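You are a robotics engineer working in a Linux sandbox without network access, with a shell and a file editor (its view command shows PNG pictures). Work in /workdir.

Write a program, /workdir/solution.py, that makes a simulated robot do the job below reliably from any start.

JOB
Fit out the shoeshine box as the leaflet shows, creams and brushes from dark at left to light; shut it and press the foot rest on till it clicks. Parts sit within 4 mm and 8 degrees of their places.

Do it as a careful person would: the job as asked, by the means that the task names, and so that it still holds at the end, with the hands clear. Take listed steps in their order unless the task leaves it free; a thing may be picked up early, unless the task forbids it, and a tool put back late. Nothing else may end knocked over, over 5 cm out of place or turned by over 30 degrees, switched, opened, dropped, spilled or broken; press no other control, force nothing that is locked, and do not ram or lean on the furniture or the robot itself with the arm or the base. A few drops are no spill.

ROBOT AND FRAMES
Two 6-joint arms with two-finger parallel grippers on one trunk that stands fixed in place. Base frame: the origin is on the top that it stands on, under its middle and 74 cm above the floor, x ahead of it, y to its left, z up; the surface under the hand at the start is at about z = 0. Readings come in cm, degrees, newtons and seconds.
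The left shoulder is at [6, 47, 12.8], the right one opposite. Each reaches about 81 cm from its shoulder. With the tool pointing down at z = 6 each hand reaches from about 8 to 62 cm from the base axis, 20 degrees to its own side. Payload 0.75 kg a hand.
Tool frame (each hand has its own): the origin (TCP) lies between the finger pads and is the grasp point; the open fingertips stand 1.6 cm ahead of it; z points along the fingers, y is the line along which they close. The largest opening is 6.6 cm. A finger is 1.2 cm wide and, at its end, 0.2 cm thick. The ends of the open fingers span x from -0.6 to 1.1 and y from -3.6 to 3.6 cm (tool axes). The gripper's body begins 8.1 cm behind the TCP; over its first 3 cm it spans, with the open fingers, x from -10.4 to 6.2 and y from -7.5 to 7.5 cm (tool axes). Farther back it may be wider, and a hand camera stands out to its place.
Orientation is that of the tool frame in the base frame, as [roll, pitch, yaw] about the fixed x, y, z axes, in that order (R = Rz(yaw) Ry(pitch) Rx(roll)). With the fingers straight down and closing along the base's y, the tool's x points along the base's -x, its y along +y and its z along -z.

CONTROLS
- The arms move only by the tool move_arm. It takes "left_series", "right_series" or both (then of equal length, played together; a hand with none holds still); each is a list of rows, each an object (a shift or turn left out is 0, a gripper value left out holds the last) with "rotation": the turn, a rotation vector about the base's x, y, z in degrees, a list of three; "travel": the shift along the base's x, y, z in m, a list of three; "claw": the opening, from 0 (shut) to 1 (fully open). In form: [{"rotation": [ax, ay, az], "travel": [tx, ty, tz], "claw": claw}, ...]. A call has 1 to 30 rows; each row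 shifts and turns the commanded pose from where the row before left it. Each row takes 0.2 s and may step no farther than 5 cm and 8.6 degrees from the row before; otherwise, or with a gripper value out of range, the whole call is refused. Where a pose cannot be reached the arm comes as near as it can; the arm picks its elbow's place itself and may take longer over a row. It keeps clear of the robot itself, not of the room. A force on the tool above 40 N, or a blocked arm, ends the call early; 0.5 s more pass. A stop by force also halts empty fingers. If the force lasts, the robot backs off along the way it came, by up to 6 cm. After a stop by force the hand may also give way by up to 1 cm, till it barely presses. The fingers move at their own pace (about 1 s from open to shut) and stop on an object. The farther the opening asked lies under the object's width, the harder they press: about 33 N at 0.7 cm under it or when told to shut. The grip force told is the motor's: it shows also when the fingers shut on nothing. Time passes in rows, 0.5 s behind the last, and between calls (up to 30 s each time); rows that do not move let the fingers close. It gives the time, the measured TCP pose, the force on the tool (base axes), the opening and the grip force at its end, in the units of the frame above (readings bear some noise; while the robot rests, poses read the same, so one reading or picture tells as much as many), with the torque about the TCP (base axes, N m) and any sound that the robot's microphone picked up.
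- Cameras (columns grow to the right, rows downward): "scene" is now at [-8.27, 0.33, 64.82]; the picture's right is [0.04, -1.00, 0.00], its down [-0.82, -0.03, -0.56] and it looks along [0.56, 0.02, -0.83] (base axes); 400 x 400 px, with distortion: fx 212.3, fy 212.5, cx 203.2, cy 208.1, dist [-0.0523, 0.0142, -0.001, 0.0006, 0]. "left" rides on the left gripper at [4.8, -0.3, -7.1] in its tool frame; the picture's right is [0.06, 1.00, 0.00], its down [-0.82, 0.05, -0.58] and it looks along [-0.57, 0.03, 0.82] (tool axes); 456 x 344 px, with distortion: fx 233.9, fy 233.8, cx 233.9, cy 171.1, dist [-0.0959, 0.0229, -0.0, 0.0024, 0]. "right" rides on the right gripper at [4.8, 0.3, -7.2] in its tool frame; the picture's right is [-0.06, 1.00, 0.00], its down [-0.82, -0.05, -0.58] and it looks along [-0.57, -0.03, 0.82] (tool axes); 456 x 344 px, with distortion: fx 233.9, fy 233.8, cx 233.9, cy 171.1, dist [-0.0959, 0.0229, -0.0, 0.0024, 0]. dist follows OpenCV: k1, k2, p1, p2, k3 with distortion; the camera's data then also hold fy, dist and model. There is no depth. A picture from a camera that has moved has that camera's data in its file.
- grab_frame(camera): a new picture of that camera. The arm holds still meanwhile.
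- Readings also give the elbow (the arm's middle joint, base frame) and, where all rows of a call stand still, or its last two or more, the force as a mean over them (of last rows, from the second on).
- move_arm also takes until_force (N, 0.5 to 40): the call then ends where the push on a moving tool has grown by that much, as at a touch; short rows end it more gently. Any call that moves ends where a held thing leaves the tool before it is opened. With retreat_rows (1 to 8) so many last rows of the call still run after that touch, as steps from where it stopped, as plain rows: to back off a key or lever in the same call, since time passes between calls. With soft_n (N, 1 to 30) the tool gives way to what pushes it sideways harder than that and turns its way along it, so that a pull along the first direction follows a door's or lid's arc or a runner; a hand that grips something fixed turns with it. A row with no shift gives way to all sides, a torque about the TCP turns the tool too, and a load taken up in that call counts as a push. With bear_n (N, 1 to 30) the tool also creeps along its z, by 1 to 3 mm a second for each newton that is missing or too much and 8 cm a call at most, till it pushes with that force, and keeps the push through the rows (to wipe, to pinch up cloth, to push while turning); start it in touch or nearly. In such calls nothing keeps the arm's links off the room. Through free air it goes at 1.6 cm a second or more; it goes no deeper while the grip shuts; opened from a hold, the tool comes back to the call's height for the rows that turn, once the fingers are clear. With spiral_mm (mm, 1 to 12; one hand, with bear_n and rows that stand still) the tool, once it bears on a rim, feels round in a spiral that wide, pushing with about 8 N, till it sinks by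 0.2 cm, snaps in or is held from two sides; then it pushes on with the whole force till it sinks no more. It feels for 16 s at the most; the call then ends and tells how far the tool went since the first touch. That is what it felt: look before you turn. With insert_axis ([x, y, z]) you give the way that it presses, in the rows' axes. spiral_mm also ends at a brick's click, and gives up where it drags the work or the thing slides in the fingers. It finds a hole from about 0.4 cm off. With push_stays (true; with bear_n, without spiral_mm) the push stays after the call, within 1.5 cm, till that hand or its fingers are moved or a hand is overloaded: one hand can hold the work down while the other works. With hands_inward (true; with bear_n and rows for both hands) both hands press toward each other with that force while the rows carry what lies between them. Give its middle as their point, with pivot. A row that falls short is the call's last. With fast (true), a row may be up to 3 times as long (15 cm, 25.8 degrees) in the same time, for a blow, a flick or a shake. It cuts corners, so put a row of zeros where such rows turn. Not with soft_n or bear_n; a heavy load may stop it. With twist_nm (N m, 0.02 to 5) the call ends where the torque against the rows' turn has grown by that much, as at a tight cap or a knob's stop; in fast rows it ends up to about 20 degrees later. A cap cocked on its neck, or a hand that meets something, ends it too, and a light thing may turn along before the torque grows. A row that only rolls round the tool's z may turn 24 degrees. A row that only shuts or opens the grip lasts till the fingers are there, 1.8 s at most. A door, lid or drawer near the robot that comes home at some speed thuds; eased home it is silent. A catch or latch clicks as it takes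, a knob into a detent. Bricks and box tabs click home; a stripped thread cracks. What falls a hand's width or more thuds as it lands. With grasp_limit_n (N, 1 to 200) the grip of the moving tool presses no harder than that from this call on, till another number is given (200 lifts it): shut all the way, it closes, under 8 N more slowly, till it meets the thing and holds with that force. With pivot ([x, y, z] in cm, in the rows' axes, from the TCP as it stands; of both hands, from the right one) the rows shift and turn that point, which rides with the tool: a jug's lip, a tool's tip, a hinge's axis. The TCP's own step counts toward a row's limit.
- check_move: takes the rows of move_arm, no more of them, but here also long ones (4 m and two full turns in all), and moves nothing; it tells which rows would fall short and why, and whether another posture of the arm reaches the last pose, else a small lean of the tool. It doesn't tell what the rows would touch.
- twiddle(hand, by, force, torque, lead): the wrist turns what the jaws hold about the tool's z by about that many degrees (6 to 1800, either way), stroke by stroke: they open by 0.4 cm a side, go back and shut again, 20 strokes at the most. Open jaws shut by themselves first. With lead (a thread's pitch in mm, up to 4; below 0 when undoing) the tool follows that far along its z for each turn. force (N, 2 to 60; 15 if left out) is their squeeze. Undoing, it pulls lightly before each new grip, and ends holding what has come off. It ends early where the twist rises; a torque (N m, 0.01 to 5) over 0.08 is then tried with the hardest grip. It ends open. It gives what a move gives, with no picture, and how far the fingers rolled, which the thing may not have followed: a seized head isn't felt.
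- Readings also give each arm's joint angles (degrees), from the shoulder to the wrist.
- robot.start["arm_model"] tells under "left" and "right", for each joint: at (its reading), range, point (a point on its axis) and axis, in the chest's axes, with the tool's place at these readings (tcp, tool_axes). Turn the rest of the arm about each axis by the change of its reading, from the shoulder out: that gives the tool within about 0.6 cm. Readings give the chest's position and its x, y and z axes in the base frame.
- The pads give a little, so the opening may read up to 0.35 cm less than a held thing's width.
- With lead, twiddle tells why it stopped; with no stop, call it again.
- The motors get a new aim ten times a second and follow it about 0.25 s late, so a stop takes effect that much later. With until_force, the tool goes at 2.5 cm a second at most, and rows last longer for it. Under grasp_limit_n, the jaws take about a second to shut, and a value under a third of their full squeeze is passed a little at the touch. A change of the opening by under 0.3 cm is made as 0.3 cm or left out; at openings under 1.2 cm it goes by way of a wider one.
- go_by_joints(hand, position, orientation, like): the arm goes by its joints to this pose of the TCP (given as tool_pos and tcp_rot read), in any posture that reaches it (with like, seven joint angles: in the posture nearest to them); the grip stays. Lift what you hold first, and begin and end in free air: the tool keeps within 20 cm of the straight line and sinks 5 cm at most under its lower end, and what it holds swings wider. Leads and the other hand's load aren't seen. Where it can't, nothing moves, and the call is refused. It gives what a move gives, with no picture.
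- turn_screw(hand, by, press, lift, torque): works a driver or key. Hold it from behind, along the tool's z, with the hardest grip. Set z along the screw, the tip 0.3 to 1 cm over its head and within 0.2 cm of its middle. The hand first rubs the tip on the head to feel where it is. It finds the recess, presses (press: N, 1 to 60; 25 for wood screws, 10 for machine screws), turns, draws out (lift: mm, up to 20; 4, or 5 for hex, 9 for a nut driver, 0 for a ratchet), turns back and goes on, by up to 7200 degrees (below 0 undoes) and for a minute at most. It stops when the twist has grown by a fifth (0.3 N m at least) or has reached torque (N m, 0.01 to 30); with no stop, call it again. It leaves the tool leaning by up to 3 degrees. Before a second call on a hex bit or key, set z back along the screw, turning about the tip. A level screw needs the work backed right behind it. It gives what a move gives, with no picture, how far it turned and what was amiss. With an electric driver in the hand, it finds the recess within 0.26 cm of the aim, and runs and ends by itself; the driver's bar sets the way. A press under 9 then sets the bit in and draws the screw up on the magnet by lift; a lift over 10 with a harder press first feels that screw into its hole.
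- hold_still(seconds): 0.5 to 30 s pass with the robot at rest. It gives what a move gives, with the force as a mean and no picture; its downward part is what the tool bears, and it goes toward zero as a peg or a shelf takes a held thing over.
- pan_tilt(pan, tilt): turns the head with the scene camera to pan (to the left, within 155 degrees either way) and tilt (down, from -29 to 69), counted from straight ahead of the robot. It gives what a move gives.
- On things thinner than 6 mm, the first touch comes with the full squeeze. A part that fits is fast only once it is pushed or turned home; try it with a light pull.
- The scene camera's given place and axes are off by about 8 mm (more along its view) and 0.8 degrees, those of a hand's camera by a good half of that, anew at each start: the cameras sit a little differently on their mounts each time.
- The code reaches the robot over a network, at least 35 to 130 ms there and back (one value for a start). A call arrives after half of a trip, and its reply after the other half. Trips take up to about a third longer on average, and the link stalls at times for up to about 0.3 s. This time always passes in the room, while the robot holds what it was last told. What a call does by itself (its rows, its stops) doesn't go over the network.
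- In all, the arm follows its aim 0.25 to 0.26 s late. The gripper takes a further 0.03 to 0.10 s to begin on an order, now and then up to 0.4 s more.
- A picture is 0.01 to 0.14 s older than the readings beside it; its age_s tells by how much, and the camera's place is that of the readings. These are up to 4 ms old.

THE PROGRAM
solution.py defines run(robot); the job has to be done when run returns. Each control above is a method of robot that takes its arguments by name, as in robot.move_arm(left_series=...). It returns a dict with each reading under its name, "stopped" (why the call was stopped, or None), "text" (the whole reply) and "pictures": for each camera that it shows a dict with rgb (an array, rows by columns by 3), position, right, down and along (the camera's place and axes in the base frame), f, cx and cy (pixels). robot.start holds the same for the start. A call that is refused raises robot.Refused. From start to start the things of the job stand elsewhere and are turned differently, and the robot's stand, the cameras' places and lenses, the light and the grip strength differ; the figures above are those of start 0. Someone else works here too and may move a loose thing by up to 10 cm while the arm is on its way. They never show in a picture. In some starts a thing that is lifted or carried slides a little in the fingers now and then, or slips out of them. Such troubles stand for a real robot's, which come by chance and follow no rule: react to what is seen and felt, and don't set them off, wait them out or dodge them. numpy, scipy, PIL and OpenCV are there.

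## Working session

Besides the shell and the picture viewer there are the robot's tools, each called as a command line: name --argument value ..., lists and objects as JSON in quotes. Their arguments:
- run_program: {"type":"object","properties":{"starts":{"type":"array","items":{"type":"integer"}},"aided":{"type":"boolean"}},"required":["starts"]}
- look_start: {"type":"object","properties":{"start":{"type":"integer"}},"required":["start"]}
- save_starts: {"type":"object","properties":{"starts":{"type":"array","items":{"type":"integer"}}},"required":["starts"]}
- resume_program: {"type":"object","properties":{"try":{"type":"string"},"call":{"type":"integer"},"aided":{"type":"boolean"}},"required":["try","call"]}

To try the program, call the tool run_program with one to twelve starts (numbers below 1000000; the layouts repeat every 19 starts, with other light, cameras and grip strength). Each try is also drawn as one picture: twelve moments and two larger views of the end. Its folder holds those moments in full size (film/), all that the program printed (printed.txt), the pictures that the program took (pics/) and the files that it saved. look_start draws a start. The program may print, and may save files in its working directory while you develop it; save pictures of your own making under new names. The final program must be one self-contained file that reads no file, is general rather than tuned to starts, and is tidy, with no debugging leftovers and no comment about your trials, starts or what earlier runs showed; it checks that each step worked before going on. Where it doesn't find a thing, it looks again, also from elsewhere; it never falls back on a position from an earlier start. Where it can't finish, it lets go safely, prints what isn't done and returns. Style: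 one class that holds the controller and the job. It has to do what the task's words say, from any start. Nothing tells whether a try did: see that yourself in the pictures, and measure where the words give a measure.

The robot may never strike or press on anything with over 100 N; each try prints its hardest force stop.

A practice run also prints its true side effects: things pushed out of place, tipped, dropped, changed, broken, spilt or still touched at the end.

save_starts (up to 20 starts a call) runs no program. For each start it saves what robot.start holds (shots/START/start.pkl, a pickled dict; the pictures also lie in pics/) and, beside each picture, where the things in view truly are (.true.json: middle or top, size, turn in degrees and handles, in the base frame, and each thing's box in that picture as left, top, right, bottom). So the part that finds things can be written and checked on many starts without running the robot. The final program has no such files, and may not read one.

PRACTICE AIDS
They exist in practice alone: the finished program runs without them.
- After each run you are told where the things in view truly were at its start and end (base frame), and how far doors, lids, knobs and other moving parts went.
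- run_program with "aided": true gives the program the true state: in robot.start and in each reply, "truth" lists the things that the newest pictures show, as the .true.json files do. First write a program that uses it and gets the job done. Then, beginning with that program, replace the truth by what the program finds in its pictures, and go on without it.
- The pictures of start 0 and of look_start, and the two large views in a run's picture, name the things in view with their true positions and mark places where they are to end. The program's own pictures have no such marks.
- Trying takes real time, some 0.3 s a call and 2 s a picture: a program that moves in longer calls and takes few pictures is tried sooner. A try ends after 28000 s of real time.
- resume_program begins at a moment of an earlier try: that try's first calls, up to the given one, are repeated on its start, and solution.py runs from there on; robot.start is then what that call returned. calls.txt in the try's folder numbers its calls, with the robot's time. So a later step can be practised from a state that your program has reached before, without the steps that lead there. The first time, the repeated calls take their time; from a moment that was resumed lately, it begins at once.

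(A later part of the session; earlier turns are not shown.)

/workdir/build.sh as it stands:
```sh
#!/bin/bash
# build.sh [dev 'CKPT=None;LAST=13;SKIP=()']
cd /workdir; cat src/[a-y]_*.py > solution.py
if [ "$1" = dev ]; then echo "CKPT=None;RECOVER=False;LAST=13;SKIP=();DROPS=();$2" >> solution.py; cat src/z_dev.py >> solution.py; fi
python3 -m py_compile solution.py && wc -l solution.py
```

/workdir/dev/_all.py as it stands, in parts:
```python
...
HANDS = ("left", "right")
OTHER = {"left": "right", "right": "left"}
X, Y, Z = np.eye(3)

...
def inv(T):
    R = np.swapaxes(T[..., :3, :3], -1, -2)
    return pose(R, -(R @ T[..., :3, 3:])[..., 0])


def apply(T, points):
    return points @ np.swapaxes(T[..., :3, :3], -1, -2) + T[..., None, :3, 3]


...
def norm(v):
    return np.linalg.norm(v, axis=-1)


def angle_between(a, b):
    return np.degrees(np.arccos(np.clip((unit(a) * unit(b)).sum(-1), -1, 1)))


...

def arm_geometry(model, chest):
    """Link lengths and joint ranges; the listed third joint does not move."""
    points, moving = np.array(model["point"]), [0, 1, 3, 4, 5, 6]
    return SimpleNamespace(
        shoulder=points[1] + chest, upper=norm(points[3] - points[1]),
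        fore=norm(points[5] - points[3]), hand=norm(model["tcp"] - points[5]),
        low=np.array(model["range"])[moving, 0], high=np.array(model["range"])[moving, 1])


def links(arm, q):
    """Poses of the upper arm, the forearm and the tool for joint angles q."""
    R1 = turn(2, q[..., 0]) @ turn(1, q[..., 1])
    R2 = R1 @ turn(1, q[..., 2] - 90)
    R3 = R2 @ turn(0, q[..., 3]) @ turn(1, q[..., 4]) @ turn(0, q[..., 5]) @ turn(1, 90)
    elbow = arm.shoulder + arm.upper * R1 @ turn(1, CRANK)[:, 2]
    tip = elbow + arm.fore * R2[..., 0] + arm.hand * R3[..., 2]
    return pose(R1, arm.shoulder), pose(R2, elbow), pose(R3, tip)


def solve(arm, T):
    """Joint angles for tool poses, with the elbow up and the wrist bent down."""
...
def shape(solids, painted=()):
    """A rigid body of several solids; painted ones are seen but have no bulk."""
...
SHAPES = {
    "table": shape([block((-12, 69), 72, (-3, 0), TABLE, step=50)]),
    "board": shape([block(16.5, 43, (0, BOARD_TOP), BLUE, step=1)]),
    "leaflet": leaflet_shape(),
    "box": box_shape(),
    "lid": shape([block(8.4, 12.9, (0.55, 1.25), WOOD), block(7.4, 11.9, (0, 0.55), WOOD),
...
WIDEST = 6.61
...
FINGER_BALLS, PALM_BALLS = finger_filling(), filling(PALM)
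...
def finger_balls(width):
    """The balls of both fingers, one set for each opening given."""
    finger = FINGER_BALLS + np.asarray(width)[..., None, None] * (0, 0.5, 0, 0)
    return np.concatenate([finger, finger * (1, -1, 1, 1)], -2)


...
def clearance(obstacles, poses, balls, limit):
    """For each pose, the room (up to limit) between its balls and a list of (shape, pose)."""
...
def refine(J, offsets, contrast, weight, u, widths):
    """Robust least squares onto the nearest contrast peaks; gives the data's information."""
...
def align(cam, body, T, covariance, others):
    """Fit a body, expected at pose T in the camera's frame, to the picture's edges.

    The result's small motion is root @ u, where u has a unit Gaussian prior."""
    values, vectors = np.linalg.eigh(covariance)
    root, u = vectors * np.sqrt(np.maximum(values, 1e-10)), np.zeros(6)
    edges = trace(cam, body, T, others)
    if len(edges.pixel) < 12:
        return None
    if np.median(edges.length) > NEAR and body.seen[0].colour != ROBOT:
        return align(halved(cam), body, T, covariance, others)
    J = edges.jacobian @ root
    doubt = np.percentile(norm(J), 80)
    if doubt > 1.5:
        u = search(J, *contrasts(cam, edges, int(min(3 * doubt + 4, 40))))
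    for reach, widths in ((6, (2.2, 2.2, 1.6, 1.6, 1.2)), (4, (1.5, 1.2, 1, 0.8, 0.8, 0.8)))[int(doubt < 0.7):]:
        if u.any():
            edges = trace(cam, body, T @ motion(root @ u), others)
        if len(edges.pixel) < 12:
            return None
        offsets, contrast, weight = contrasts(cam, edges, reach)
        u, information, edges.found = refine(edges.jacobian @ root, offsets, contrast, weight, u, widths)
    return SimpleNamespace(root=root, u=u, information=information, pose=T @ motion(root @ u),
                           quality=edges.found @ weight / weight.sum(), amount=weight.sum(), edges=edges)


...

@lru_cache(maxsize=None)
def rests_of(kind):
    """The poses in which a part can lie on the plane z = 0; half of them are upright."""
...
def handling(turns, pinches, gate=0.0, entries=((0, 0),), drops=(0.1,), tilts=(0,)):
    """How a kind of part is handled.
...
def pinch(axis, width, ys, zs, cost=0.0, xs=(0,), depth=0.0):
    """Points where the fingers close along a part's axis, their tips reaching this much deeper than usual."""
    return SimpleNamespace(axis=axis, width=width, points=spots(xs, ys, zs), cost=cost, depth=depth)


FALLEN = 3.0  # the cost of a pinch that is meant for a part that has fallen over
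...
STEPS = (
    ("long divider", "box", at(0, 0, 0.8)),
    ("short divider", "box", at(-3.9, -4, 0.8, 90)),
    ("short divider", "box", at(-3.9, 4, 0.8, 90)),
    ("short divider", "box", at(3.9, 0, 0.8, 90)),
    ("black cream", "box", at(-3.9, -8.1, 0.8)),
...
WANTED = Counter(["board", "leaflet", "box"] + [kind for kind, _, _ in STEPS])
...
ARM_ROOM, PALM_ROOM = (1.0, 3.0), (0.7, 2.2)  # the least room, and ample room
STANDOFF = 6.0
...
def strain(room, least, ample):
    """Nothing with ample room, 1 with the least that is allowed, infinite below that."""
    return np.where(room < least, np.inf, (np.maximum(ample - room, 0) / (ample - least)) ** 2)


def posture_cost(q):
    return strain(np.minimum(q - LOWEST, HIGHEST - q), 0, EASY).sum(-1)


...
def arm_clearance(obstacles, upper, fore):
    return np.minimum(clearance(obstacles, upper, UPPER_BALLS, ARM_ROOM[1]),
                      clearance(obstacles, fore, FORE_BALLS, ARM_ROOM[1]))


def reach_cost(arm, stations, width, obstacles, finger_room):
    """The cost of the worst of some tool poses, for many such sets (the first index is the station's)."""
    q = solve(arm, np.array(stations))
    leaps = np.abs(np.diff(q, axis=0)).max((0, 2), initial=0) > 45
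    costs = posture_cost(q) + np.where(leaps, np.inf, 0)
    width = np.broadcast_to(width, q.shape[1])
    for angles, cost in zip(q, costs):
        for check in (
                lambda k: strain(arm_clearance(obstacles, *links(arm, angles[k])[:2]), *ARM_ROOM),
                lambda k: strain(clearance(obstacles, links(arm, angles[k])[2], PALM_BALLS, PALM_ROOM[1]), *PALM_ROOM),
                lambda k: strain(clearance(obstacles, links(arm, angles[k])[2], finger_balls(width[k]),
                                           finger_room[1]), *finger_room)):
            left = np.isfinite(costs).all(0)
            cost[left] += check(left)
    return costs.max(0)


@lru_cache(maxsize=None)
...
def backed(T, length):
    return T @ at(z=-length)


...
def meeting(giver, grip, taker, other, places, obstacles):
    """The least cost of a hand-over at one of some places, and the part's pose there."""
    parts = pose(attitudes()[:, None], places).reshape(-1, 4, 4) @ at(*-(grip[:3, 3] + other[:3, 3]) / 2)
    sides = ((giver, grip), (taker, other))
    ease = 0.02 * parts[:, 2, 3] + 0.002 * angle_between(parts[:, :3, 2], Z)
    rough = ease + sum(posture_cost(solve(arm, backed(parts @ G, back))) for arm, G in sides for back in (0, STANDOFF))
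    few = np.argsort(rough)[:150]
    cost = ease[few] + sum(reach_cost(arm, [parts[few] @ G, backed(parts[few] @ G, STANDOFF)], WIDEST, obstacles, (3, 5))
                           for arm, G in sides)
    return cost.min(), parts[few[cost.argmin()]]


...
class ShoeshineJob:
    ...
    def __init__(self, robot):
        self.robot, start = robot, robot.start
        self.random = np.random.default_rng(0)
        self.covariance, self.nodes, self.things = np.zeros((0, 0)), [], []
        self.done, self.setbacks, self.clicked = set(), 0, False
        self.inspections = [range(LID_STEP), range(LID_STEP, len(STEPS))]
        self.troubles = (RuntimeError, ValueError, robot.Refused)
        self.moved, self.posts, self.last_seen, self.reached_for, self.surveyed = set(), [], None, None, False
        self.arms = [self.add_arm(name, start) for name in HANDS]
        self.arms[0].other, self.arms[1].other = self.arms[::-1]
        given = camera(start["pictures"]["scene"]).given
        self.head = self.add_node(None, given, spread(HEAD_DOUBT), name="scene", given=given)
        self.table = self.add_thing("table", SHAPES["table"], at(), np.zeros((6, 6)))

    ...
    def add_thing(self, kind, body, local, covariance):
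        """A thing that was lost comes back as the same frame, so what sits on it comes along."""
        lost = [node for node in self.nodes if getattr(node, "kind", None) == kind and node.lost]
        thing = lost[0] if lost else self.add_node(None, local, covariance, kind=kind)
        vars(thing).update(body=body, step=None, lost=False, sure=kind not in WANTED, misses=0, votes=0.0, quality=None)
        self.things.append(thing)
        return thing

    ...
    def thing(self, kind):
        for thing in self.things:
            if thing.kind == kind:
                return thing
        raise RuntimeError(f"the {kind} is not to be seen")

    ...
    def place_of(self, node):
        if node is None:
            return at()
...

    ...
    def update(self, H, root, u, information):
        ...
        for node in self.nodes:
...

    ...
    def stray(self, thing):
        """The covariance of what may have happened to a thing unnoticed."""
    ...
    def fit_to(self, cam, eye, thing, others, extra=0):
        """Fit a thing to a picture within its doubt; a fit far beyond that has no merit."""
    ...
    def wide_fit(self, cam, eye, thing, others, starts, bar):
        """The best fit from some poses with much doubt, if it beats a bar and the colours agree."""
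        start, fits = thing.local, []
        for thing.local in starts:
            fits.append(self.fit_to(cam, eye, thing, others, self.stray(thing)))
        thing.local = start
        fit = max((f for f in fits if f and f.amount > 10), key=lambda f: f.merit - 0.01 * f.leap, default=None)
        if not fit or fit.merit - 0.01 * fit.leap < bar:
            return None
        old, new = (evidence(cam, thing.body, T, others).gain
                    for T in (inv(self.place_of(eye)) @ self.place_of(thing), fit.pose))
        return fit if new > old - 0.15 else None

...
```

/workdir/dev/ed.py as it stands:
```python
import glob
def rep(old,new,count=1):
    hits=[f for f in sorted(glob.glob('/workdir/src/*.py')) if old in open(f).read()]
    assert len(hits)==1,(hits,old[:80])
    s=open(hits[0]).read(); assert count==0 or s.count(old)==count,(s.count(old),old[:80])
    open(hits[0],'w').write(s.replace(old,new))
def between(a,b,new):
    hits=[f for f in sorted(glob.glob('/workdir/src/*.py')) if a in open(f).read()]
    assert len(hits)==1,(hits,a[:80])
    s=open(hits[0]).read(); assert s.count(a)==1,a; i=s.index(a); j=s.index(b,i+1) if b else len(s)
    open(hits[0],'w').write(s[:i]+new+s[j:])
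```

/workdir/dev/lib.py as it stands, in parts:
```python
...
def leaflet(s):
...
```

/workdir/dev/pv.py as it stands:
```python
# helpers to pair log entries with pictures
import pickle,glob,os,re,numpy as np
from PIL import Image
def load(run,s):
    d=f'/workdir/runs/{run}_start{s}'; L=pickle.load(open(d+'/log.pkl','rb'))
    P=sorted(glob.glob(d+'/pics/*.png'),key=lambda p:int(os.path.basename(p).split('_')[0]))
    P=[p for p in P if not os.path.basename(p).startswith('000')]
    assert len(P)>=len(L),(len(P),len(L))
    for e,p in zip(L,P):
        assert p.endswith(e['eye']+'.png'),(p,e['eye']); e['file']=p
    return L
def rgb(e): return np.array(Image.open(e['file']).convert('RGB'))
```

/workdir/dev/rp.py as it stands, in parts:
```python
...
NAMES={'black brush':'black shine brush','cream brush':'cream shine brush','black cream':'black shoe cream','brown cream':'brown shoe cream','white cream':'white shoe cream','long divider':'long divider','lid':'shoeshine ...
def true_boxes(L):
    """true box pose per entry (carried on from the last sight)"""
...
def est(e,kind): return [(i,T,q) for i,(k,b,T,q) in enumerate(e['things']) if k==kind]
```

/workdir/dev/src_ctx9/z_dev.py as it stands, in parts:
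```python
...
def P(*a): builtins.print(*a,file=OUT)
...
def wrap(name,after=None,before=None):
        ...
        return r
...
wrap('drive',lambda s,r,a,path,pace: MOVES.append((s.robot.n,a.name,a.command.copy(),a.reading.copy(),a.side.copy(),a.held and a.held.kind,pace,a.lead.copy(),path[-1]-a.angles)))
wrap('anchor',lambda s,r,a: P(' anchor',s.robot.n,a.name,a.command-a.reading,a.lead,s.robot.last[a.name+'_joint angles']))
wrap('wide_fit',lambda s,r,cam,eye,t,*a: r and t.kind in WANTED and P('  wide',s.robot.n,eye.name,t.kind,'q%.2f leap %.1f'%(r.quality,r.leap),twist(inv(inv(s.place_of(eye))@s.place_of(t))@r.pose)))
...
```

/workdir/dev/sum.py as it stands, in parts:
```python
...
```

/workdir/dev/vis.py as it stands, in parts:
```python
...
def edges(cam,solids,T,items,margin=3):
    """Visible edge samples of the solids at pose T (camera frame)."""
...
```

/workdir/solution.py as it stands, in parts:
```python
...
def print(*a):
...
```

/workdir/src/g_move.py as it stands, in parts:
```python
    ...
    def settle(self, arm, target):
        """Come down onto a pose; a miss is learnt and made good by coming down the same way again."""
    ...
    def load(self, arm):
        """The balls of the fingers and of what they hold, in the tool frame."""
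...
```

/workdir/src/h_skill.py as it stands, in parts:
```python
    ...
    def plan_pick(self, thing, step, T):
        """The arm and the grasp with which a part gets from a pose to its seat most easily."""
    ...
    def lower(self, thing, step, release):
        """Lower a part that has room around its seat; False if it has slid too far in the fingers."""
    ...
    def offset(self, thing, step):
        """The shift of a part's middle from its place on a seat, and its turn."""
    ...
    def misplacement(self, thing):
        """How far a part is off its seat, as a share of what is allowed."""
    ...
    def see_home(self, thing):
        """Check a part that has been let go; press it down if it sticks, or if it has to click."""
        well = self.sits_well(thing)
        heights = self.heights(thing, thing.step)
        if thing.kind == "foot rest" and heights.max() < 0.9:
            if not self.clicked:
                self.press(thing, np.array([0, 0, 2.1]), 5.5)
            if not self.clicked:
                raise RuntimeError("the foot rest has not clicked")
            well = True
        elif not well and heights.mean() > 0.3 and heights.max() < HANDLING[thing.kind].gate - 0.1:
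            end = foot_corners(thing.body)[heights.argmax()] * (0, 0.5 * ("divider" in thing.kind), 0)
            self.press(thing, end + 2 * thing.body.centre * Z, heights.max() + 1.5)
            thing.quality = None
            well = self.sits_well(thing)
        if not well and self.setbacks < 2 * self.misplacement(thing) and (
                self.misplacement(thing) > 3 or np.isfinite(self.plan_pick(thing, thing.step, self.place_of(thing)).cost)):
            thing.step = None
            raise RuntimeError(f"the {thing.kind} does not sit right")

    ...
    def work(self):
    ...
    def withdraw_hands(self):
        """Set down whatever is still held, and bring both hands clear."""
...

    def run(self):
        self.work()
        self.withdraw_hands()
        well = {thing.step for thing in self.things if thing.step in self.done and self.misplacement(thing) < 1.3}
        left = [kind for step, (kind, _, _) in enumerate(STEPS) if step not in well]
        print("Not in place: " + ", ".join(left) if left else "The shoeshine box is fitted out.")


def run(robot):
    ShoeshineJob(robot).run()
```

```bash
cd /workdir && ./build.sh && awk 'length>118 {print FILENAME":"FNR": "length": "$0}' src/[a-h]*.py; python3 - <<'E'
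import ast,re,collections
s=open('/workdir/solution.py').read(); t=ast.parse(s)
words=collections.Counter(re.findall(r'[A-Za-z_][A-Za-z_0-9]*',s))
names=set()
for n in ast.walk(t):
    if isinstance(n,(ast.FunctionDef,)): names.add(n.name)
    if isinstance(n,ast.Name) and isinstance(n.ctx,ast.Store): names.add(n.id)
    if isinstance(n,ast.Attribute) and isinstance(n.ctx,ast.Store): names.add(n.attr)
    if isinstance(n,ast.keyword) and n.arg: names.add(n.arg)
print([n for n in names if words[n]<2])
loads={n.attr for n in ast.walk(t) if isinstance(n,ast.Attribute) and isinstance(n.ctx,ast.Load)}
for n in ast.walk(t):
    if isinstance(n,ast.Call) and getattr(n.func,'id','')=='SimpleNamespace':
        for k in n.keywords:
            if k.arg and k.arg not in loads: print('unused field',k.arg,n.lineno)
    if isinstance(n,ast.Attribute) and isinstance(n.ctx,ast.Store) and n.attr not in loads: print('unused attr',n.attr,n.lineno)
    if isinstance(n,ast.FunctionDef):
        used={x.id for x in ast.walk(n) if isinstance(x,ast.Name) and isinstance(x.ctx,ast.Load)}
        for a in [x.arg for x in n.args.args]+[x.id for x in ast.walk(n) if isinstance(x,ast.Name) and isinstance(x.ctx,ast.Store)]:
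            if a not in used and a not in('_','self'): print('unused',n.name,a)
E
```

```text
2280 solution.py
src/e_plan.py:28: 121: BRUSH = handling(2, [pinch(0, 4, (-3.6, -2.4, -1.2, 0, 1.2, 2.4, 3.6), [2.7]), pinch(2, 3.4, (-3, 0, 3), [1.7], FALLEN)],
src/e_plan.py:108: 119:                 lambda k: strain(clearance(obstacles, links(arm, angles[k])[2], PALM_BALLS, PALM_ROOM[1]), *PALM_ROOM),
src/e_plan.py:187: 123:         cost[left] += strain(clearance(first, backed(others[left], back), finger_balls(widths[left] + 1.2), 1.5), 0.5, 1.5)
src/e_plan.py:216: 119:     rough = ease + sum(posture_cost(solve(arm, backed(parts @ G, back))) for arm, G in sides for back in (0, STANDOFF))
src/e_plan.py:218: 121:     cost = ease[few] + sum(reach_cost(arm, [parts[few] @ G, backed(parts[few] @ G, STANDOFF)], WIDEST, obstacles, (3, 5))
src/f_job.py:84: 120:         vars(thing).update(body=body, step=None, lost=False, sure=kind not in WANTED, misses=0, votes=0.0, quality=None)
src/f_job.py:232: 120:         """Whether a thing is loose and this camera could tell where it has gone; only the head sees all the leaflet."""
src/h_skill.py:165: 128:         best = min(choices, key=lambda k: costs[k] + (step is not None and min(self.plan_pick(thing, step, parts[k]).cost, 20)))
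src/h_skill.py:442: 123:                 self.misplacement(thing) > 3 or np.isfinite(self.plan_pick(thing, thing.step, self.place_of(thing)).cost)):
['sigmaY', 'like', 'borderMode', '__init__', 'interpolation', 'initial', 'fx', 'OTHER', 'return_inverse', 'orientation']
unused field low 103
unused field high 103
unused field edges 599
unused attr table 1166
```

```bash
cd /workdir/dev && python3 - <<'E'
from ed import *
rep('''OTHER = {"left": "right", "right": "left"}
''','')
between('def arm_geometry','def links','''def arm_geometry(model, chest):
    """The shoulder's place and the lengths of the links; the listed third joint does not move."""
    points = np.array(model["point"])
    return SimpleNamespace(shoulder=points[1] + chest, upper=norm(points[3] - points[1]),
                           fore=norm(points[5] - points[3]), hand=norm(model["tcp"] - points[5]))


''')
rep('u, information, edges.found = refine(','u, information, found = refine(')
rep('quality=edges.found @ weight / weight.sum(), amount=weight.sum(), edges=edges)','quality=found @ weight / weight.sum(), amount=weight.sum())')
rep('self.table = self.add_thing("table"','self.add_thing("table"')
rep('''BRUSH = handling(2, [pinch(0, 4, (-3.6, -2.4, -1.2, 0, 1.2, 2.4, 3.6), [2.7]), pinch(2, 3.4, (-3, 0, 3), [1.7], FALLEN)],
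''','''BRUSH = handling(2, [pinch(0, 4, (-3.6, -2.4, -1.2, 0, 1.2, 2.4, 3.6), [2.7]),
                     pinch(2, 3.4, (-3, 0, 3), [1.7], FALLEN)],
''')
between('def reach_cost','@lru_cache(maxsize=None)\ndef grasps','''def reach_cost(arm, stations, width, obstacles, finger_room):
    """The cost of the worst of some tool poses, for many such sets (the first index is the station's)."""
    q = solve(arm, np.array(stations))
    leaps = np.abs(np.diff(q, axis=0)).max((0, 2), initial=0) > 45
    costs = posture_cost(q) + np.where(leaps, np.inf, 0)
    width = np.broadcast_to(width, q.shape[1])
    for angles, cost in zip(q, costs):
        left = np.isfinite(costs).all(0)
        cost[left] += strain(arm_clearance(obstacles, *links(arm, angles[left])[:2]), *ARM_ROOM)
        for room in (PALM_ROOM, finger_room):
            left = np.isfinite(costs).all(0)
            balls = PALM_BALLS if room is PALM_ROOM else finger_balls(width[left])
            cost[left] += strain(clearance(obstacles, links(arm, angles[left])[2], balls, room[1]), *room)
    return costs.max(0)


''')
rep('''        cost[left] += strain(clearance(first, backed(others[left], back), finger_balls(widths[left] + 1.2), 1.5), 0.5, 1.5)
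''','''        fingers = finger_balls(widths[left] + 1.2)
        cost[left] += strain(clearance(first, backed(others[left], back), fingers, 1.5), 0.5, 1.5)
''')
between('    sides = ((giver, grip), (taker, other))','    return cost.min(), parts[few','''    sides = [(arm, np.array([parts @ G, backed(parts @ G, STANDOFF)])) for arm, G in ((giver, grip), (taker, other))]
    ease = 0.02 * parts[:, 2, 3] + 0.002 * angle_between(parts[:, :3, 2], Z)
    few = np.argsort(ease + sum(posture_cost(solve(arm, tools)).sum(0) for arm, tools in sides))[:150]
    cost = ease[few] + sum(reach_cost(arm, tools[:, few], WIDEST, obstacles, (3, 5)) for arm, tools in sides)
''')
rep('''        vars(thing).update(body=body, step=None, lost=False, sure=kind not in WANTED, misses=0, votes=0.0, quality=None)
''','''        thing.body, thing.step, thing.lost, thing.sure = body, None, False, kind not in WANTED
        thing.misses, thing.votes, thing.quality = 0, 0.0, None
''')
rep('''"""Whether a thing is loose and this camera could tell where it has gone; only the head sees all the leaflet."""''','''"""Whether a thing is loose and this camera could tell where it went; only the head sees all the leaflet."""''')
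rep('''        start, fits = thing.local, []
        for thing.local in starts:
            fits.append(self.fit_to(cam, eye, thing, others, self.stray(thing)))
        thing.local = start
''','''        expected, fits = thing.local, []
        for start in starts:
            thing.local = start
            fits.append(self.fit_to(cam, eye, thing, others, self.stray(thing)))
        thing.local = expected
''')
rep('''        best = min(choices, key=lambda k: costs[k] + (step is not None and min(self.plan_pick(thing, step, parts[k]).cost, 20)))
''','''        if step is not None:
            costs[choices] += [min(self.plan_pick(thing, step, T).cost, 20) for T in parts[choices]]
        best = choices[costs[choices].argmin()]
''')
rep('''        if not well and self.setbacks < 2 * self.misplacement(thing) and (
                self.misplacement(thing) > 3 or np.isfinite(self.plan_pick(thing, thing.step, self.place_of(thing)).cost)):
            thing.step = None
''','''        off = self.misplacement(thing)
        if well or self.setbacks >= 2 * off:
            return
        if off > 3 or np.isfinite(self.plan_pick(thing, thing.step, self.place_of(thing)).cost):
            thing.step = None
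''')
rep('self.troubles = (RuntimeError, ValueError, robot.Refused)','self.troubles = (RuntimeError, ValueError, LookupError, robot.Refused)')
between('    def run(self):','\n\ndef run(robot):\n    Shoe','''    def report(self):
        offsets = {thing.step: norm(self.offset(thing, thing.step)[0]) for thing in self.things
                   if thing.step in self.done and not thing.parent.lost and self.misplacement(thing) < 1.3}
        left = [kind for step, (kind, _, _) in enumerate(STEPS) if step not in offsets]
        if left:
            print("Not in place: " + ", ".join(left))
        else:
            print(f"The box is fitted out; the parts are seen within {10 * max(offsets.values()):.1f} mm of their places.")

    def run(self):
        self.work()
        self.withdraw_hands()
        self.report()
''')
E
cd /workdir; ./build.sh; awk 'length>118 {print FILENAME":"FNR": "length": "$0}' src/[a-h]*.py; cd dev; grep -n "SHAPES\|exec\|open(" lib.py | head; time python3 dry.py 0
```

```text
2289 solution.py
src/h_skill.py:526: 123:             print(f"The box is fitted out; the parts are seen within {10 * max(offsets.values()):.1f} mm of their places.")
2:_src=''.join(open(f).read() for f in sorted(glob.glob('/workdir/src/[a-y]_*.py')))
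3:open('/workdir/dev/_all.py','w').write(_src)
4:exec(compile(_src,'/workdir/dev/_all.py','exec'))
8:def start(s): return pickle.load(open(f'/workdir/shots/{s}/start.pkl','rb'))
9:def truth(s): return json.load(open(f'/workdir/shots/{s}/pics/000_scene.true.json'))['things']
0  0:RL(5.2) 1:LRLR(7.9) 2:L(0.2) 3:LR(4.1 d1.5) 4:LRLR(8.7 d0.5) 5:L(0.7) 6:L(0.9 d0.5) 7:LR(4.6) 8:L(1.4 d0.7) 9:R(0.0) 10:L(2.1) 11:L(0.2) 12:L(0.2) 13:LR(3.9) | arm 2.7@2 palm 1.2@3 t 763 pics 177 cpu 48
real	0m48.877s
user	0m59.327s
sys	0m1.914s
```

```bash
cd /workdir/dev && python3 - <<'E'
from ed import *
rep('''            print(f"The box is fitted out; the parts are seen within {10 * max(offsets.values()):.1f} mm of their places.")
''','''            print(f"The box is fitted out; its parts are within {10 * max(offsets.values()):.1f} mm of their places.")
''')
rep('''wrap('anchor',''','''wrap('set_opening',lambda s,r,a,w: w==0 and P('  shut',s.robot.n,a.name,a.width))
wrap('anchor',''')
E
cd /workdir; ./build.sh dev
```

```text
2410 solution.py
```

run_program --starts '[48,49,50,51,52,53,54,55]' --aided true

```text
start 48: the program ran to its end; ended at 1203 s after 686 calls; force stops 0; side effects: none; picture: runs/021_start48/film.png
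truly, at the start (base frame, cm): long divider middle [63.0, -1.0, 2.9], turned 90.0 degrees; short divider middle [39.0, 21.0, 2.9], turned 90.0 degrees; short divider middle [39.0, 26.0, 2.9], turned 90.0 degrees; short divider middle [39.0, 31.0, 2.9], turned 90.0 degrees; black shoe cream middle [49.0, 30.5, 3.5], turned 90.0 degrees; brown shoe cream middle [49.0, 38.5, 3.5], turned 90.0 degrees; white shoe cream middle [49.0, 22.5, 3.5], turned 90.0 degrees; black shine brush middle [63.2, 37.5, 2.6], turned 90.0 degrees; cream shine brush middle [56.0, 37.5, 2.6], turned 90.0 degrees; round dauber middle [56.5, 21.0, 5.5], turned 90.0 degrees; round dauber middle [56.5, 27.0, 5.5], turned 90.0 degrees; shoe horn middle [39.0, 39.0, 6.2], turned 90.0 degrees; shoeshine lid middle [50.5, -29.8, 3.7], turned 180.0 degrees; foot rest middle [63.3, 23.1, 2.3], turned 90.0 degrees; shoeshine box leaflet middle [18.6, 2.8, 13.3], turned 88.0 degrees; shoeshine box middle [47.0, -0.2, 4.6], turned 90.0 degrees
truly, at the end (base frame, cm): round dauber middle [43.9, 14.3, 6.3], turned 65.0 degrees; round dauber middle [50.3, 14.4, 6.3], turned 61.0 degrees; shoe horn middle [47.0, -15.3, 7.0], turned 88.0 degrees; shoeshine lid middle [47.0, -0.6, 10.4], turned -90.0 degrees; foot rest middle [47.0, -0.4, 13.5], turned 90.0 degrees; yellow t-shirt middle [32.6, -56.4, 3.2], its own corners (two of the hem, then the upper outer ends) [[41.4, -55.6, 0.2], [34.1, -56.9, 0.1], [28.1, -46.6, 0.1], [38.5, -64.0, 0.1]], the middle of its top edge [23.9, -54.1, 0.2], 22% lying open
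Setback: not where it was: lid
Setback: the foot rest has slipped out of the fingers
The box is fitted out; its parts are within 4.0 mm of their places.

start 49: the program ran to its end; ended at 1225 s after 675 calls; force stops 0; side effects: none; picture: runs/021_start49/film.png
truly, at the start (base frame, cm): long divider middle [63.0, -1.0, 2.9], turned 90.0 degrees; short divider middle [39.0, 21.0, 2.9], turned 90.0 degrees; short divider middle [39.0, 26.0, 2.9], turned 90.0 degrees; short divider middle [39.0, 31.0, 2.9], turned 90.0 degrees; black shoe cream middle [49.0, 30.5, 3.5], turned 90.0 degrees; brown shoe cream middle [49.0, 38.5, 3.5], turned 90.0 degrees; white shoe cream middle [49.0, 22.5, 3.5], turned 90.0 degrees; black shine brush middle [63.2, 37.5, 2.6], turned 90.0 degrees; cream shine brush middle [56.0, 37.5, 2.6], turned 90.0 degrees; round dauber middle [56.5, 21.0, 5.5], turned 90.0 degrees; round dauber middle [56.5, 27.0, 5.5], turned 90.0 degrees; shoe horn middle [39.0, 39.0, 6.2], turned 90.0 degrees; shoeshine lid middle [50.5, -29.8, 3.7], turned 180.0 degrees; foot rest middle [63.3, 23.1, 2.3], turned 90.0 degrees; shoeshine box leaflet middle [21.3, 5.2, 13.3], turned 87.0 degrees; shoeshine box middle [47.0, -0.2, 4.6], turned 90.0 degrees
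truly, at the end (base frame, cm): round dauber middle [43.7, 14.3, 6.3], turned -2.0 degrees; round dauber middle [50.1, 14.2, 6.3], turned 81.0 degrees; shoe horn middle [46.9, -15.4, 7.0], turned -90.0 degrees; shoeshine lid middle [46.9, -0.7, 10.4], turned -90.0 degrees; foot rest middle [46.9, -0.5, 13.5], turned 90.0 degrees; yellow t-shirt middle [32.6, -56.4, 3.2], its own corners (two of the hem, then the upper outer ends) [[41.4, -55.6, 0.2], [34.1, -56.9, 0.1], [28.1, -46.6, 0.1], [38.5, -64.0, 0.1]], the middle of its top edge [23.9, -54.1, 0.2], 22% lying open
The box is fitted out; its parts are within 3.9 mm of their places.

start 50: the program ran to its end; ended at 1177 s after 687 calls; force stops 0; side effects: none; picture: runs/021_start50/film.png
truly, at the start (base frame, cm): long divider middle [63.0, -1.0, 2.9], turned 90.0 degrees; short divider middle [39.0, 21.0, 2.9], turned 90.0 degrees; short divider middle [39.0, 26.0, 2.9], turned 90.0 degrees; short divider middle [39.0, 31.0, 2.9], turned 90.0 degrees; black shoe cream middle [49.0, 30.5, 3.5], turned 90.0 degrees; brown shoe cream middle [49.0, 38.5, 3.5], turned 90.0 degrees; white shoe cream middle [49.0, 22.5, 3.5], turned 90.0 degrees; black shine brush middle [63.2, 37.5, 2.6], turned 90.0 degrees; cream shine brush middle [56.0, 37.5, 2.6], turned 90.0 degrees; round dauber middle [56.5, 21.0, 5.5], turned 90.0 degrees; round dauber middle [56.5, 27.0, 5.5], turned 90.0 degrees; shoe horn middle [39.0, 39.0, 6.2], turned 90.0 degrees; shoeshine lid middle [50.5, -29.8, 3.7], turned 180.0 degrees; foot rest middle [63.3, 23.1, 2.3], turned 90.0 degrees; shoeshine box middle [47.0, -0.2, 4.6], turned 90.0 degrees; shoeshine box leaflet middle [19.5, 10.4, 13.3],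 turned 93.0 degrees
truly, at the end (base frame, cm): round dauber middle [43.8, 14.3, 6.3], turned 65.0 degrees; round dauber middle [50.1, 14.4, 6.3], turned 79.0 degrees; shoe horn middle [47.0, -15.3, 7.0], turned 91.0 degrees; shoeshine lid middle [47.0, -0.6, 10.4], turned -90.0 degrees; foot rest middle [47.0, -0.4, 13.5], turned 90.0 degrees; yellow t-shirt middle [32.6, -56.4, 3.2], its own corners (two of the hem, then the upper outer ends) [[41.4, -55.6, 0.2], [34.1, -56.9, 0.1], [28.1, -46.6, 0.1], [38.5, -64.0, 0.1]], the middle of its top edge [23.9, -54.1, 0.2], 22% lying open
The box is fitted out; its parts are within 4.2 mm of their places.

start 51: the program ran to its end; ended at 1366 s after 767 calls; force stops 0; side effects: none; picture: runs/021_start51/film.png
truly, at the start (base frame, cm): long divider middle [63.0, -1.0, 2.9], turned 90.0 degrees; short divider middle [39.0, 21.0, 2.9], turned 90.0 degrees; short divider middle [39.0, 26.0, 2.9], turned 90.0 degrees; short divider middle [39.0, 31.0, 2.9], turned 90.0 degrees; black shoe cream middle [49.0, 30.5, 3.5], turned 90.0 degrees; brown shoe cream middle [49.0, 38.5, 3.5], turned 90.0 degrees; white shoe cream middle [49.0, 22.5, 3.5], turned 90.0 degrees; black shine brush middle [63.2, 37.5, 2.6], turned 90.0 degrees; cream shine brush middle [56.0, 37.5, 2.6], turned 90.0 degrees; round dauber middle [56.5, 21.0, 5.5], turned 90.0 degrees; round dauber middle [56.5, 27.0, 5.5], turned 90.0 degrees; shoe horn middle [39.0, 39.0, 6.2], turned 90.0 degrees; shoeshine lid middle [50.5, -29.8, 3.7], turned 180.0 degrees; foot rest middle [63.3, 23.1, 2.3], turned 90.0 degrees; shoeshine box leaflet middle [18.8, 13.2, 13.3], turned 86.0 degrees; shoeshine box middle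 [47.0, -0.2, 4.6], turned 90.0 degrees
truly, at the end (base frame, cm): round dauber middle [43.8, 14.3, 6.3], turned 62.0 degrees; round dauber middle [50.2, 14.4, 6.3], turned 58.0 degrees; shoe horn middle [46.9, -15.1, 7.0], turned 90.0 degrees; shoeshine lid middle [47.0, -0.5, 10.4], turned -90.0 degrees; foot rest middle [47.0, -0.4, 13.5], turned 90.0 degrees; yellow t-shirt middle [32.6, -56.4, 3.2], its own corners (two of the hem, then the upper outer ends) [[41.4, -55.6, 0.2], [34.1, -56.9, 0.1], [28.1, -46.6, 0.1], [38.5, -64.0, 0.1]], the middle of its top edge [23.9, -54.1, 0.2], 22% lying open
Setback: the fingers do not get around the brown cream
The box is fitted out; its parts are within 4.2 mm of their places.

start 52: the program ran to its end; ended at 1432 s after 797 calls; force stops 0; side effects: none; picture: runs/021_start52/film.png
truly, at the start (base frame, cm): long divider middle [63.0, -1.0, 2.9], turned 90.0 degrees; short divider middle [39.0, 21.0, 2.9], turned 90.0 degrees; short divider middle [39.0, 26.0, 2.9], turned 90.0 degrees; short divider middle [39.0, 31.0, 2.9], turned 90.0 degrees; black shoe cream middle [49.0, 30.5, 3.5], turned 90.0 degrees; brown shoe cream middle [49.0, 38.5, 3.5], turned 90.0 degrees; white shoe cream middle [49.0, 22.5, 3.5], turned 90.0 degrees; black shine brush middle [63.2, 37.5, 2.6], turned 90.0 degrees; cream shine brush middle [56.0, 37.5, 2.6], turned 90.0 degrees; round dauber middle [56.5, 21.0, 5.5], turned 90.0 degrees; round dauber middle [56.5, 27.0, 5.5], turned 90.0 degrees; shoe horn middle [39.0, 39.0, 6.2], turned 90.0 degrees; shoeshine lid middle [50.5, -29.8, 3.7], turned 180.0 degrees; foot rest middle [63.3, 23.1, 2.3], turned 90.0 degrees; shoeshine box leaflet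 middle [20.3, 1.9, 13.3], turned 86.0 degrees; shoeshine box middle [47.0, -0.2, 4.6], turned 90.0 degrees
truly, at the end (base frame, cm): round dauber middle [43.8, 14.3, 6.3], turned 37.0 degrees; round dauber middle [50.2, 14.4, 6.3], turned 26.0 degrees; shoe horn middle [47.1, -15.3, 7.0], turned 90.0 degrees; shoeshine lid middle [47.1, -0.6, 10.4], turned -90.0 degrees; foot rest middle [47.1, -0.5, 13.5], turned 90.0 degrees; yellow t-shirt middle [32.6, -56.4, 3.2], its own corners (two of the hem, then the upper outer ends) [[41.4, -55.6, 0.2], [34.1, -56.9, 0.1], [28.1, -46.6, 0.1], [38.5, -64.0, 0.1]], the middle of its top edge [23.9, -54.1, 0.2], 22% lying open
Setback: not where it was: brown cream
Setback: the black cream does not sit right
The box is fitted out; its parts are within 4.4 mm of their places.

start 53: the program ran to its end; ended at 1195 s after 695 calls; force stops 0; side effects: none; picture: runs/021_start53/film.png
truly, at the start (base frame, cm): long divider middle [63.0, -1.0, 2.9], turned 90.0 degrees; short divider middle [39.0, 21.0, 2.9], turned 90.0 degrees; short divider middle [39.0, 26.0, 2.9], turned 90.0 degrees; short divider middle [39.0, 31.0, 2.9], turned 90.0 degrees; black shoe cream middle [49.0, 30.5, 3.5], turned 90.0 degrees; brown shoe cream middle [49.0, 38.5, 3.5], turned 90.0 degrees; white shoe cream middle [49.0, 22.5, 3.5], turned 90.0 degrees; black shine brush middle [63.2, 37.5, 2.6], turned 90.0 degrees; cream shine brush middle [56.0, 37.5, 2.6], turned 90.0 degrees; round dauber middle [56.5, 21.0, 5.5], turned 90.0 degrees; round dauber middle [56.5, 27.0, 5.5], turned 90.0 degrees; shoe horn middle [39.0, 39.0, 6.2], turned 90.0 degrees; shoeshine lid middle [50.5, -29.8, 3.7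], turned 180.0 degrees; foot rest middle [63.3, 23.1, 2.3], turned 90.0 degrees; shoeshine box leaflet middle [21.6, -6.9, 13.3], turned 93.0 degrees; shoeshine box middle [47.0, -0.2, 4.6], turned 90.0 degrees
truly, at the end (base frame, cm): round dauber middle [43.7, 14.3, 6.3], turned 71.0 degrees; round dauber middle [50.1, 14.4, 6.3], turned 84.0 degrees; shoe horn middle [46.9, -15.5, 7.0], turned 90.0 degrees; shoeshine lid middle [47.0, -0.5, 10.4], turned -90.0 degrees; foot rest middle [47.0, -0.4, 13.5], turned 90.0 degrees; yellow t-shirt middle [32.6, -56.4, 3.2], its own corners (two of the hem, then the upper outer ends) [[41.4, -55.6, 0.2], [34.1, -56.9, 0.1], [28.1, -46.6, 0.1], [38.5, -64.0, 0.1]], the middle of its top edge [23.9, -54.1, 0.2], 22% lying open
The box is fitted out; its parts are within 5.1 mm of their places.

start 54: the program ran to its end; ended at 1181 s after 678 calls; force stops 0; side effects: none; picture: runs/021_start54/film.png
truly, at the start (base frame, cm): long divider middle [63.0, -1.0, 2.9], turned 90.0 degrees; short divider middle [39.0, 21.0, 2.9], turned 90.0 degrees; short divider middle [39.0, 26.0, 2.9], turned 90.0 degrees; short divider middle [39.0, 31.0, 2.9], turned 90.0 degrees; black shoe cream middle [49.0, 30.5, 3.5], turned 90.0 degrees; brown shoe cream middle [49.0, 38.5, 3.5], turned 90.0 degrees; white shoe cream middle [49.0, 22.5, 3.5], turned 90.0 degrees; black shine brush middle [63.2, 37.5, 2.6], turned 90.0 degrees; cream shine brush middle [56.0, 37.5, 2.6], turned 90.0 degrees; round dauber middle [56.5, 21.0, 5.5], turned 90.0 degrees; round dauber middle [56.5, 27.0, 5.5], turned 90.0 degrees; shoe horn middle [39.0, 39.0, 6.2], turned 90.0 degrees; shoeshine lid middle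 [50.5, -29.8, 3.7], turned 180.0 degrees; foot rest middle [63.3, 23.1, 2.3], turned 90.0 degrees; shoeshine box leaflet middle [20.3, 1.3, 13.3], turned 86.0 degrees; shoeshine box middle [47.0, -0.2, 4.6], turned 90.0 degrees
truly, at the end (base frame, cm): round dauber middle [43.8, 14.4, 6.3], turned -15.0 degrees; round dauber middle [50.2, 14.4, 6.3], turned -26.0 degrees; shoe horn middle [47.0, -15.2, 7.0], turned 90.0 degrees; shoeshine lid middle [47.0, -0.5, 10.4], turned -90.0 degrees; foot rest middle [47.0, -0.3, 13.5], turned 90.0 degrees; yellow t-shirt middle [32.6, -56.4, 3.2], its own corners (two of the hem, then the upper outer ends) [[41.4, -55.6, 0.2], [34.1, -56.9, 0.1], [28.1, -46.6, 0.1], [38.5, -64.0, 0.1]], the middle of its top edge [23.9, -54.1, 0.2], 22% lying open
The box is fitted out; its parts are within 4.3 mm of their places.

start 55: the program ran to its end; ended at 1403 s after 763 calls; force stops 0; side effects: none; picture: runs/021_start55/film.png
truly, at the start (base frame, cm): long divider middle [63.0, -1.0, 2.9], turned 90.0 degrees; short divider middle [39.0, 21.0, 2.9], turned 90.0 degrees; short divider middle [39.0, 26.0, 2.9], turned 90.0 degrees; short divider middle [39.0, 31.0, 2.9], turned 90.0 degrees; black shoe cream middle [49.0, 30.5, 3.5], turned 90.0 degrees; brown shoe cream middle [49.0, 38.5, 3.5], turned 90.0 degrees; white shoe cream middle [49.0, 22.5, 3.5], turned 90.0 degrees; black shine brush middle [63.2, 37.5, 2.6], turned 90.0 degrees; cream shine brush middle [56.0, 37.5, 2.6], turned 90.0 degrees; round dauber middle [56.5, 21.0, 5.5], turned 90.0 degrees; round dauber middle [56.5, 27.0, 5.5], turned 90.0 degrees; shoe horn middle [39.0, 39.0, 6.2], turned 90.0 degrees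; shoeshine lid middle [50.5, -29.8, 3.7], turned 180.0 degrees; foot rest middle [63.3, 23.1, 2.3], turned 90.0 degrees; shoeshine box leaflet middle [19.0, -3.5, 13.3], turned 89.0 degrees; shoeshine box middle [47.0, -0.2, 4.6], turned 90.0 degrees
truly, at the end (base frame, cm): round dauber middle [43.8, 14.4, 6.3], turned 37.0 degrees; round dauber middle [50.1, 14.4, 6.3], turned 94.0 degrees; shoe horn middle [47.0, -15.2, 7.0], turned -90.0 degrees; shoeshine lid middle [47.0, -0.5, 10.4], turned -90.0 degrees; foot rest middle [47.0, -0.4, 13.5], turned 90.0 degrees; yellow t-shirt middle [32.6, -56.4, 3.2], its own corners (two of the hem, then the upper outer ends) [[41.4, -55.6, 0.2], [34.1, -56.9, 0.1], [28.1, -46.6, 0.1], [38.5, -64.0, 0.1]], the middle of its top edge [23.9, -54.1, 0.2], 22% lying open
Setback: not where it was: cream brush
Setback: the foot rest has slipped out of the fingers
Setback: the foot rest is not to be made out in the fingers
The box is fitted out; its parts are within 4.2 mm of their places.
```

```bash
cd /workdir
cd dev && python3 s5.py 021; cat > x2.py <<'E'
# final estimated offsets of the outer parts
from rp import *
run=sys.argv[1]
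for d in sorted(glob.glob(f'/workdir/runs/{run}_start*')):
    s=int(d.split('start')[1]); e=load(run,s)[-1]; B=est(e,'box')[0][1]; out=[]
    for k,b,T,q in e['things']:
        for st,(kk,sup,pl) in enumerate(STEPS):
            if kk!=k: continue
            S=(B if sup=='box' else est(e,'lid')[0][1])@pl
            o=apply(inv(S)@T,SHAPES[k].centre)[0]-SHAPES[k].centre
            if .22<norm(o)<2: out.append('%d %s'%(st,o.round(2)))
    print(s,' | '.join(out))
E
python3 x2.py 021
```

```text
black cream
   48r pre( 0.06 -0.04 0.62) true( 0.10  0.00) est( 0.15  0.06)  | 49r pre( 0.02 -0.06 0.11) true( 0.00  0.00) est(-0.09 -0.10) 
   50r pre( 0.08  0.13 0.67) true( 0.10  0.20) est( 0.04  0.16)  | 51r pre( 0.07  0.02 0.81) true( 0.00  0.00) est( 0.03  0.02) 
   52r pre( 0.03  0.11 1.25) true( 0.00  0.10) est( 0.06  0.09)  | 52r pre( 0.04  0.07 0.49) true( 0.00  0.10) est( 0.06  0.13) 
   53r pre(-0.01  0.05 0.07) true( 0.00  0.00) est(-0.02  0.06)  | 54r pre(-0.09 -0.06 0.08) true(-0.10  0.00) est(-0.06  0.01) 
   55r pre( 0.06 -0.08 0.45) true( 0.00  0.00) est( 0.02 -0.06) 
brown cream
   48l pre(-0.11 -0.03 0.13) true(-0.20  0.00) est(-0.17  0.02)  | 49l pre( 0.01 -0.02 0.24) true( 0.00  0.10) est( 0.00  0.09) 
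   50l pre(-0.05 -0.04 0.18) true( 0.10  0.00) est( 0.02 -0.01)  | 51r pre(-0.05  0.05 0.10) true(-0.10  0.10) est(-0.07  0.05) 
   52l pre( 0.16  0.02 0.41) true( 0.10  0.10) est( 0.14  0.12)  | 53l pre( 0.09 -0.05 0.27) true( 0.20 -0.10) est( 0.13 -0.07) 
   54l pre(-0.04 -0.06 0.15) true( 0.00  0.00) est(-0.01  0.06)  | 55l pre( 0.00  0.03 0.26) true( 0.00  0.00) est( 0.03  0.07) 
white cream
   48l pre( 0.10  0.00 0.72) true( 0.10 -0.10) est( 0.10 -0.10)  | 49l pre( 0.06 -0.05 0.87) true( 0.20 -0.10) est( 0.18 -0.11) 
   50l pre( 0.06 -0.06 0.67) true( 0.00 -0.10) est( 0.05 -0.10)  | 51l pre(-0.02  0.02 0.18) true( 0.00 -0.10) est( 0.02 -0.08) 
   52l pre(-0.14  0.00 0.15) true(-0.10  0.10) est(-0.10  0.02)  | 53l pre( 0.13 -0.09 0.21) true(-0.10 -0.10) est(-0.02 -0.12) 
   54l pre( 0.14  0.01 0.59) true( 0.10  0.00) est( 0.17  0.02)  | 55l pre( 0.04  0.02 0.74) true( 0.00  0.00) est( 0.07  0.06) 
black brush
   48r pre( 0.17 -0.03 0.81) true( 0.00  0.05) est(-0.04  0.18)  | 49r pre( 0.10 -0.01 1.20) true(-0.20 -0.15) est(-0.13 -0.03) 
   50r pre( 0.12 -0.05 0.98) true( 0.00  0.05) est(-0.02  0.06)  | 51r pre( 0.09  0.08 1.53) true( 0.00  0.05) est( 0.03  0.12) 
   52r pre( 0.09 -0.05 0.80) true( 0.00  0.05) est(-0.03  0.14)  | 53r pre( 0.07 -0.06 0.93) true(-0.10 -0.05) est(-0.09 -0.01) 
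   54r pre( 0.23 -0.01 1.44) true( 0.00  0.25) est( 0.06  0.27)  | 55r pre( 0.13  0.02 1.41) true( 0.10  0.15) est( 0.09  0.17) 
cream brush
   48l pre( 0.05 -0.02 0.68) true( 0.00 -0.05) est(-0.00 -0.01)  | 49l pre( 0.18  0.04 1.23) true( 0.10  0.15) est( 0.07  0.18) 
   50l pre( 0.15 -0.05 1.29) true( 0.00  0.15) est(-0.00  0.10)  | 51r pre( 0.29  0.05 2.14) true( 0.30 -0.25) est( 0.26 -0.23) <<
   52l pre( 0.25  0.01 1.09) true( 0.00  0.15) est( 0.03  0.19)  | 53l pre(-0.01 -0.01 0.84) true(-0.20 -0.05) est(-0.18 -0.03) 
   54l pre( 0.08  0.02 0.93) true(-0.10  0.15) est(-0.05  0.14)  | 55l pre( 0.07 -0.12 0.94) true(-0.10 -0.05) est(-0.08 -0.04) 
48 11 [ 0.03 -0.01  0.24] | 12 [0.09 0.08 0.29] | 13 [0.   0.08 0.4 ]
49 11 [-0.02  0.14  0.2 ] | 12 [-0.02  0.03  0.28] | 6 [ 0.22 -0.13  0.03] | 13 [-0.02  0.05  0.39]
50 10 [-0.09  0.17 -0.12] | 3 [0.26 0.02 0.33] | 13 [0.03 0.08 0.23]
51 8 [ 0.3  -0.17 -0.03] | 11 [0.01 0.   0.23] | 13 [-0.04  0.25  0.33]
52 8 [0.03 0.21 0.06] | 11 [-0.02 -0.01  0.43] | 2 [0.01 0.13 0.3 ] | 3 [-0.    0.12  0.43] | 13 [0.1  0.03 0.21]
53 13 [-0.12 -0.09  0.49]
54 11 [-0.04 -0.04  0.39] | 12 [-0.06  0.04  0.42] | 7 [-0.    0.22  0.  ]
55 11 [-0.04 -0.03  0.42] | 3 [0.15 0.06 0.37] | 12 [ 0.08  0.02 -0.21] | 13 [0.09 0.04 0.2 ]
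```

```bash
cd /workdir/dev && cat > x3.py <<'E'
# true offsets of contents at last sight (box frame), and of the outer parts
from rp import *
run=sys.argv[1]
for d in sorted(glob.glob(f'/workdir/runs/{run}_start*')):
    s=int(d.split('start')[1]); L=load(run,s); Bs=true_boxes(L); last={}
    for e,B in zip(L,Bs):
        for t in e['truth'] or []:
            for st,(k,sup,pl) in enumerate(STEPS[:9]):
                if NAMES[k]==t['name']:
                    o=apply(inv(B@pl),np.array(t['centre']))[0]-SHAPES[k].centre
                    if norm(o)<2: last[st]=(o,(t['yaw']+45)%90-45 if 'cream' not in k.split()[1] else 0,t['tilt'])
    print(s,' '.join('%d(%.2f%s%s)'%(st,norm(o),' z%.1f'%o[2] if abs(o[2])>.06 else '',' y%d t%d'%(y,t) if abs(y)>2 or t>1 else '') for st,(o,y,t) in sorted(last.items())))
E
python3 x3.py 021; cd ..; python3 dev/sum.py 021 51 | grep -n "STEP 8" ; grep -E "^STEP (5|8|9) " runs/021_start51/dev.txt; grep -E "^STEP (4|5|6) " runs/021_start52/dev.txt;  grep -E "^STEP (10|11) " runs/021_start48/dev.txt runs/021_start55/dev.txt
```

```text
48 0(0.00) 1(0.10) 2(0.00) 3(0.10) 4(0.10) 5(0.10) 6(0.14) 7(0.05) 8(0.05)
49 0(0.00) 1(0.00) 2(0.10) 3(0.10) 4(0.00) 5(0.10) 6(0.22) 7(0.18) 8(0.18)
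50 0(0.00) 1(0.14) 2(0.00) 3(0.10) 4(0.22) 5(0.10) 6(0.10) 7(0.05) 8(0.15)
51 0(0.00) 1(0.10) 2(0.00) 3(0.00) 4(0.00) 5(0.14) 6(0.10) 7(0.05) 8(0.39)
52 0(0.10) 1(0.14) 2(0.10) 3(0.00) 4(0.10) 5(0.14) 6(0.14) 7(0.15) 8(0.15)
53 0(0.10) 1(0.00) 2(0.10) 3(0.00) 4(0.00) 5(0.22) 6(0.14) 7(0.11) 8(0.21)
54 0(0.10) 1(0.00) 2(0.10) 3(0.10) 4(0.10) 5(0.00) 6(0.10) 7(0.25) 8(0.18)
55 0(0.14) 1(0.00) 2(0.00) 3(0.00) 4(0.00) 5(0.00) 6(0.00) 7(0.18) 8(0.11)
121:STEP 8 cream brush call 482 clock 871.7 cpu 76 
131:STEP 8 cream brush call 544 clock 978.6 cpu 87 
STEP 5 brown cream call 308 clock 563.2 cpu 52
STEP 5 brown cream call 368 clock 687.6 cpu 63
STEP 8 cream brush call 482 clock 871.7 cpu 76
STEP 8 cream brush call 544 clock 978.6 cpu 87
STEP 9 lid call 549 clock 990.3 cpu 89
STEP 4 black cream call 286 clock 527.2 cpu 48
STEP 5 brown cream call 363 clock 672.7 cpu 61
STEP 5 brown cream call 377 clock 716.8 cpu 71
STEP 6 white cream call 407 clock 772.5 cpu 74
STEP 4 black cream call 519 clock 969.2 cpu 89
STEP 4 black cream call 526 clock 991.9 cpu 92
runs/021_start48/dev.txt:STEP 10 foot rest call 484 clock 852.5 cpu 76
runs/021_start48/dev.txt:STEP 10 foot rest call 508 clock 903.5 cpu 88
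runs/021_start48/dev.txt:STEP 11 dauber call 562 clock 981.4 cpu 92
runs/021_start55/dev.txt:STEP 10 foot rest call 511 clock 922.9 cpu 90
runs/021_start55/dev.txt:STEP 10 foot rest call 537 clock 980.8 cpu 103
runs/021_start55/dev.txt:STEP 10 foot rest call 571 clock 1061.0 cpu 120
runs/021_start55/dev.txt:STEP 11 dauber call 626 clock 1151.1 cpu 124
```

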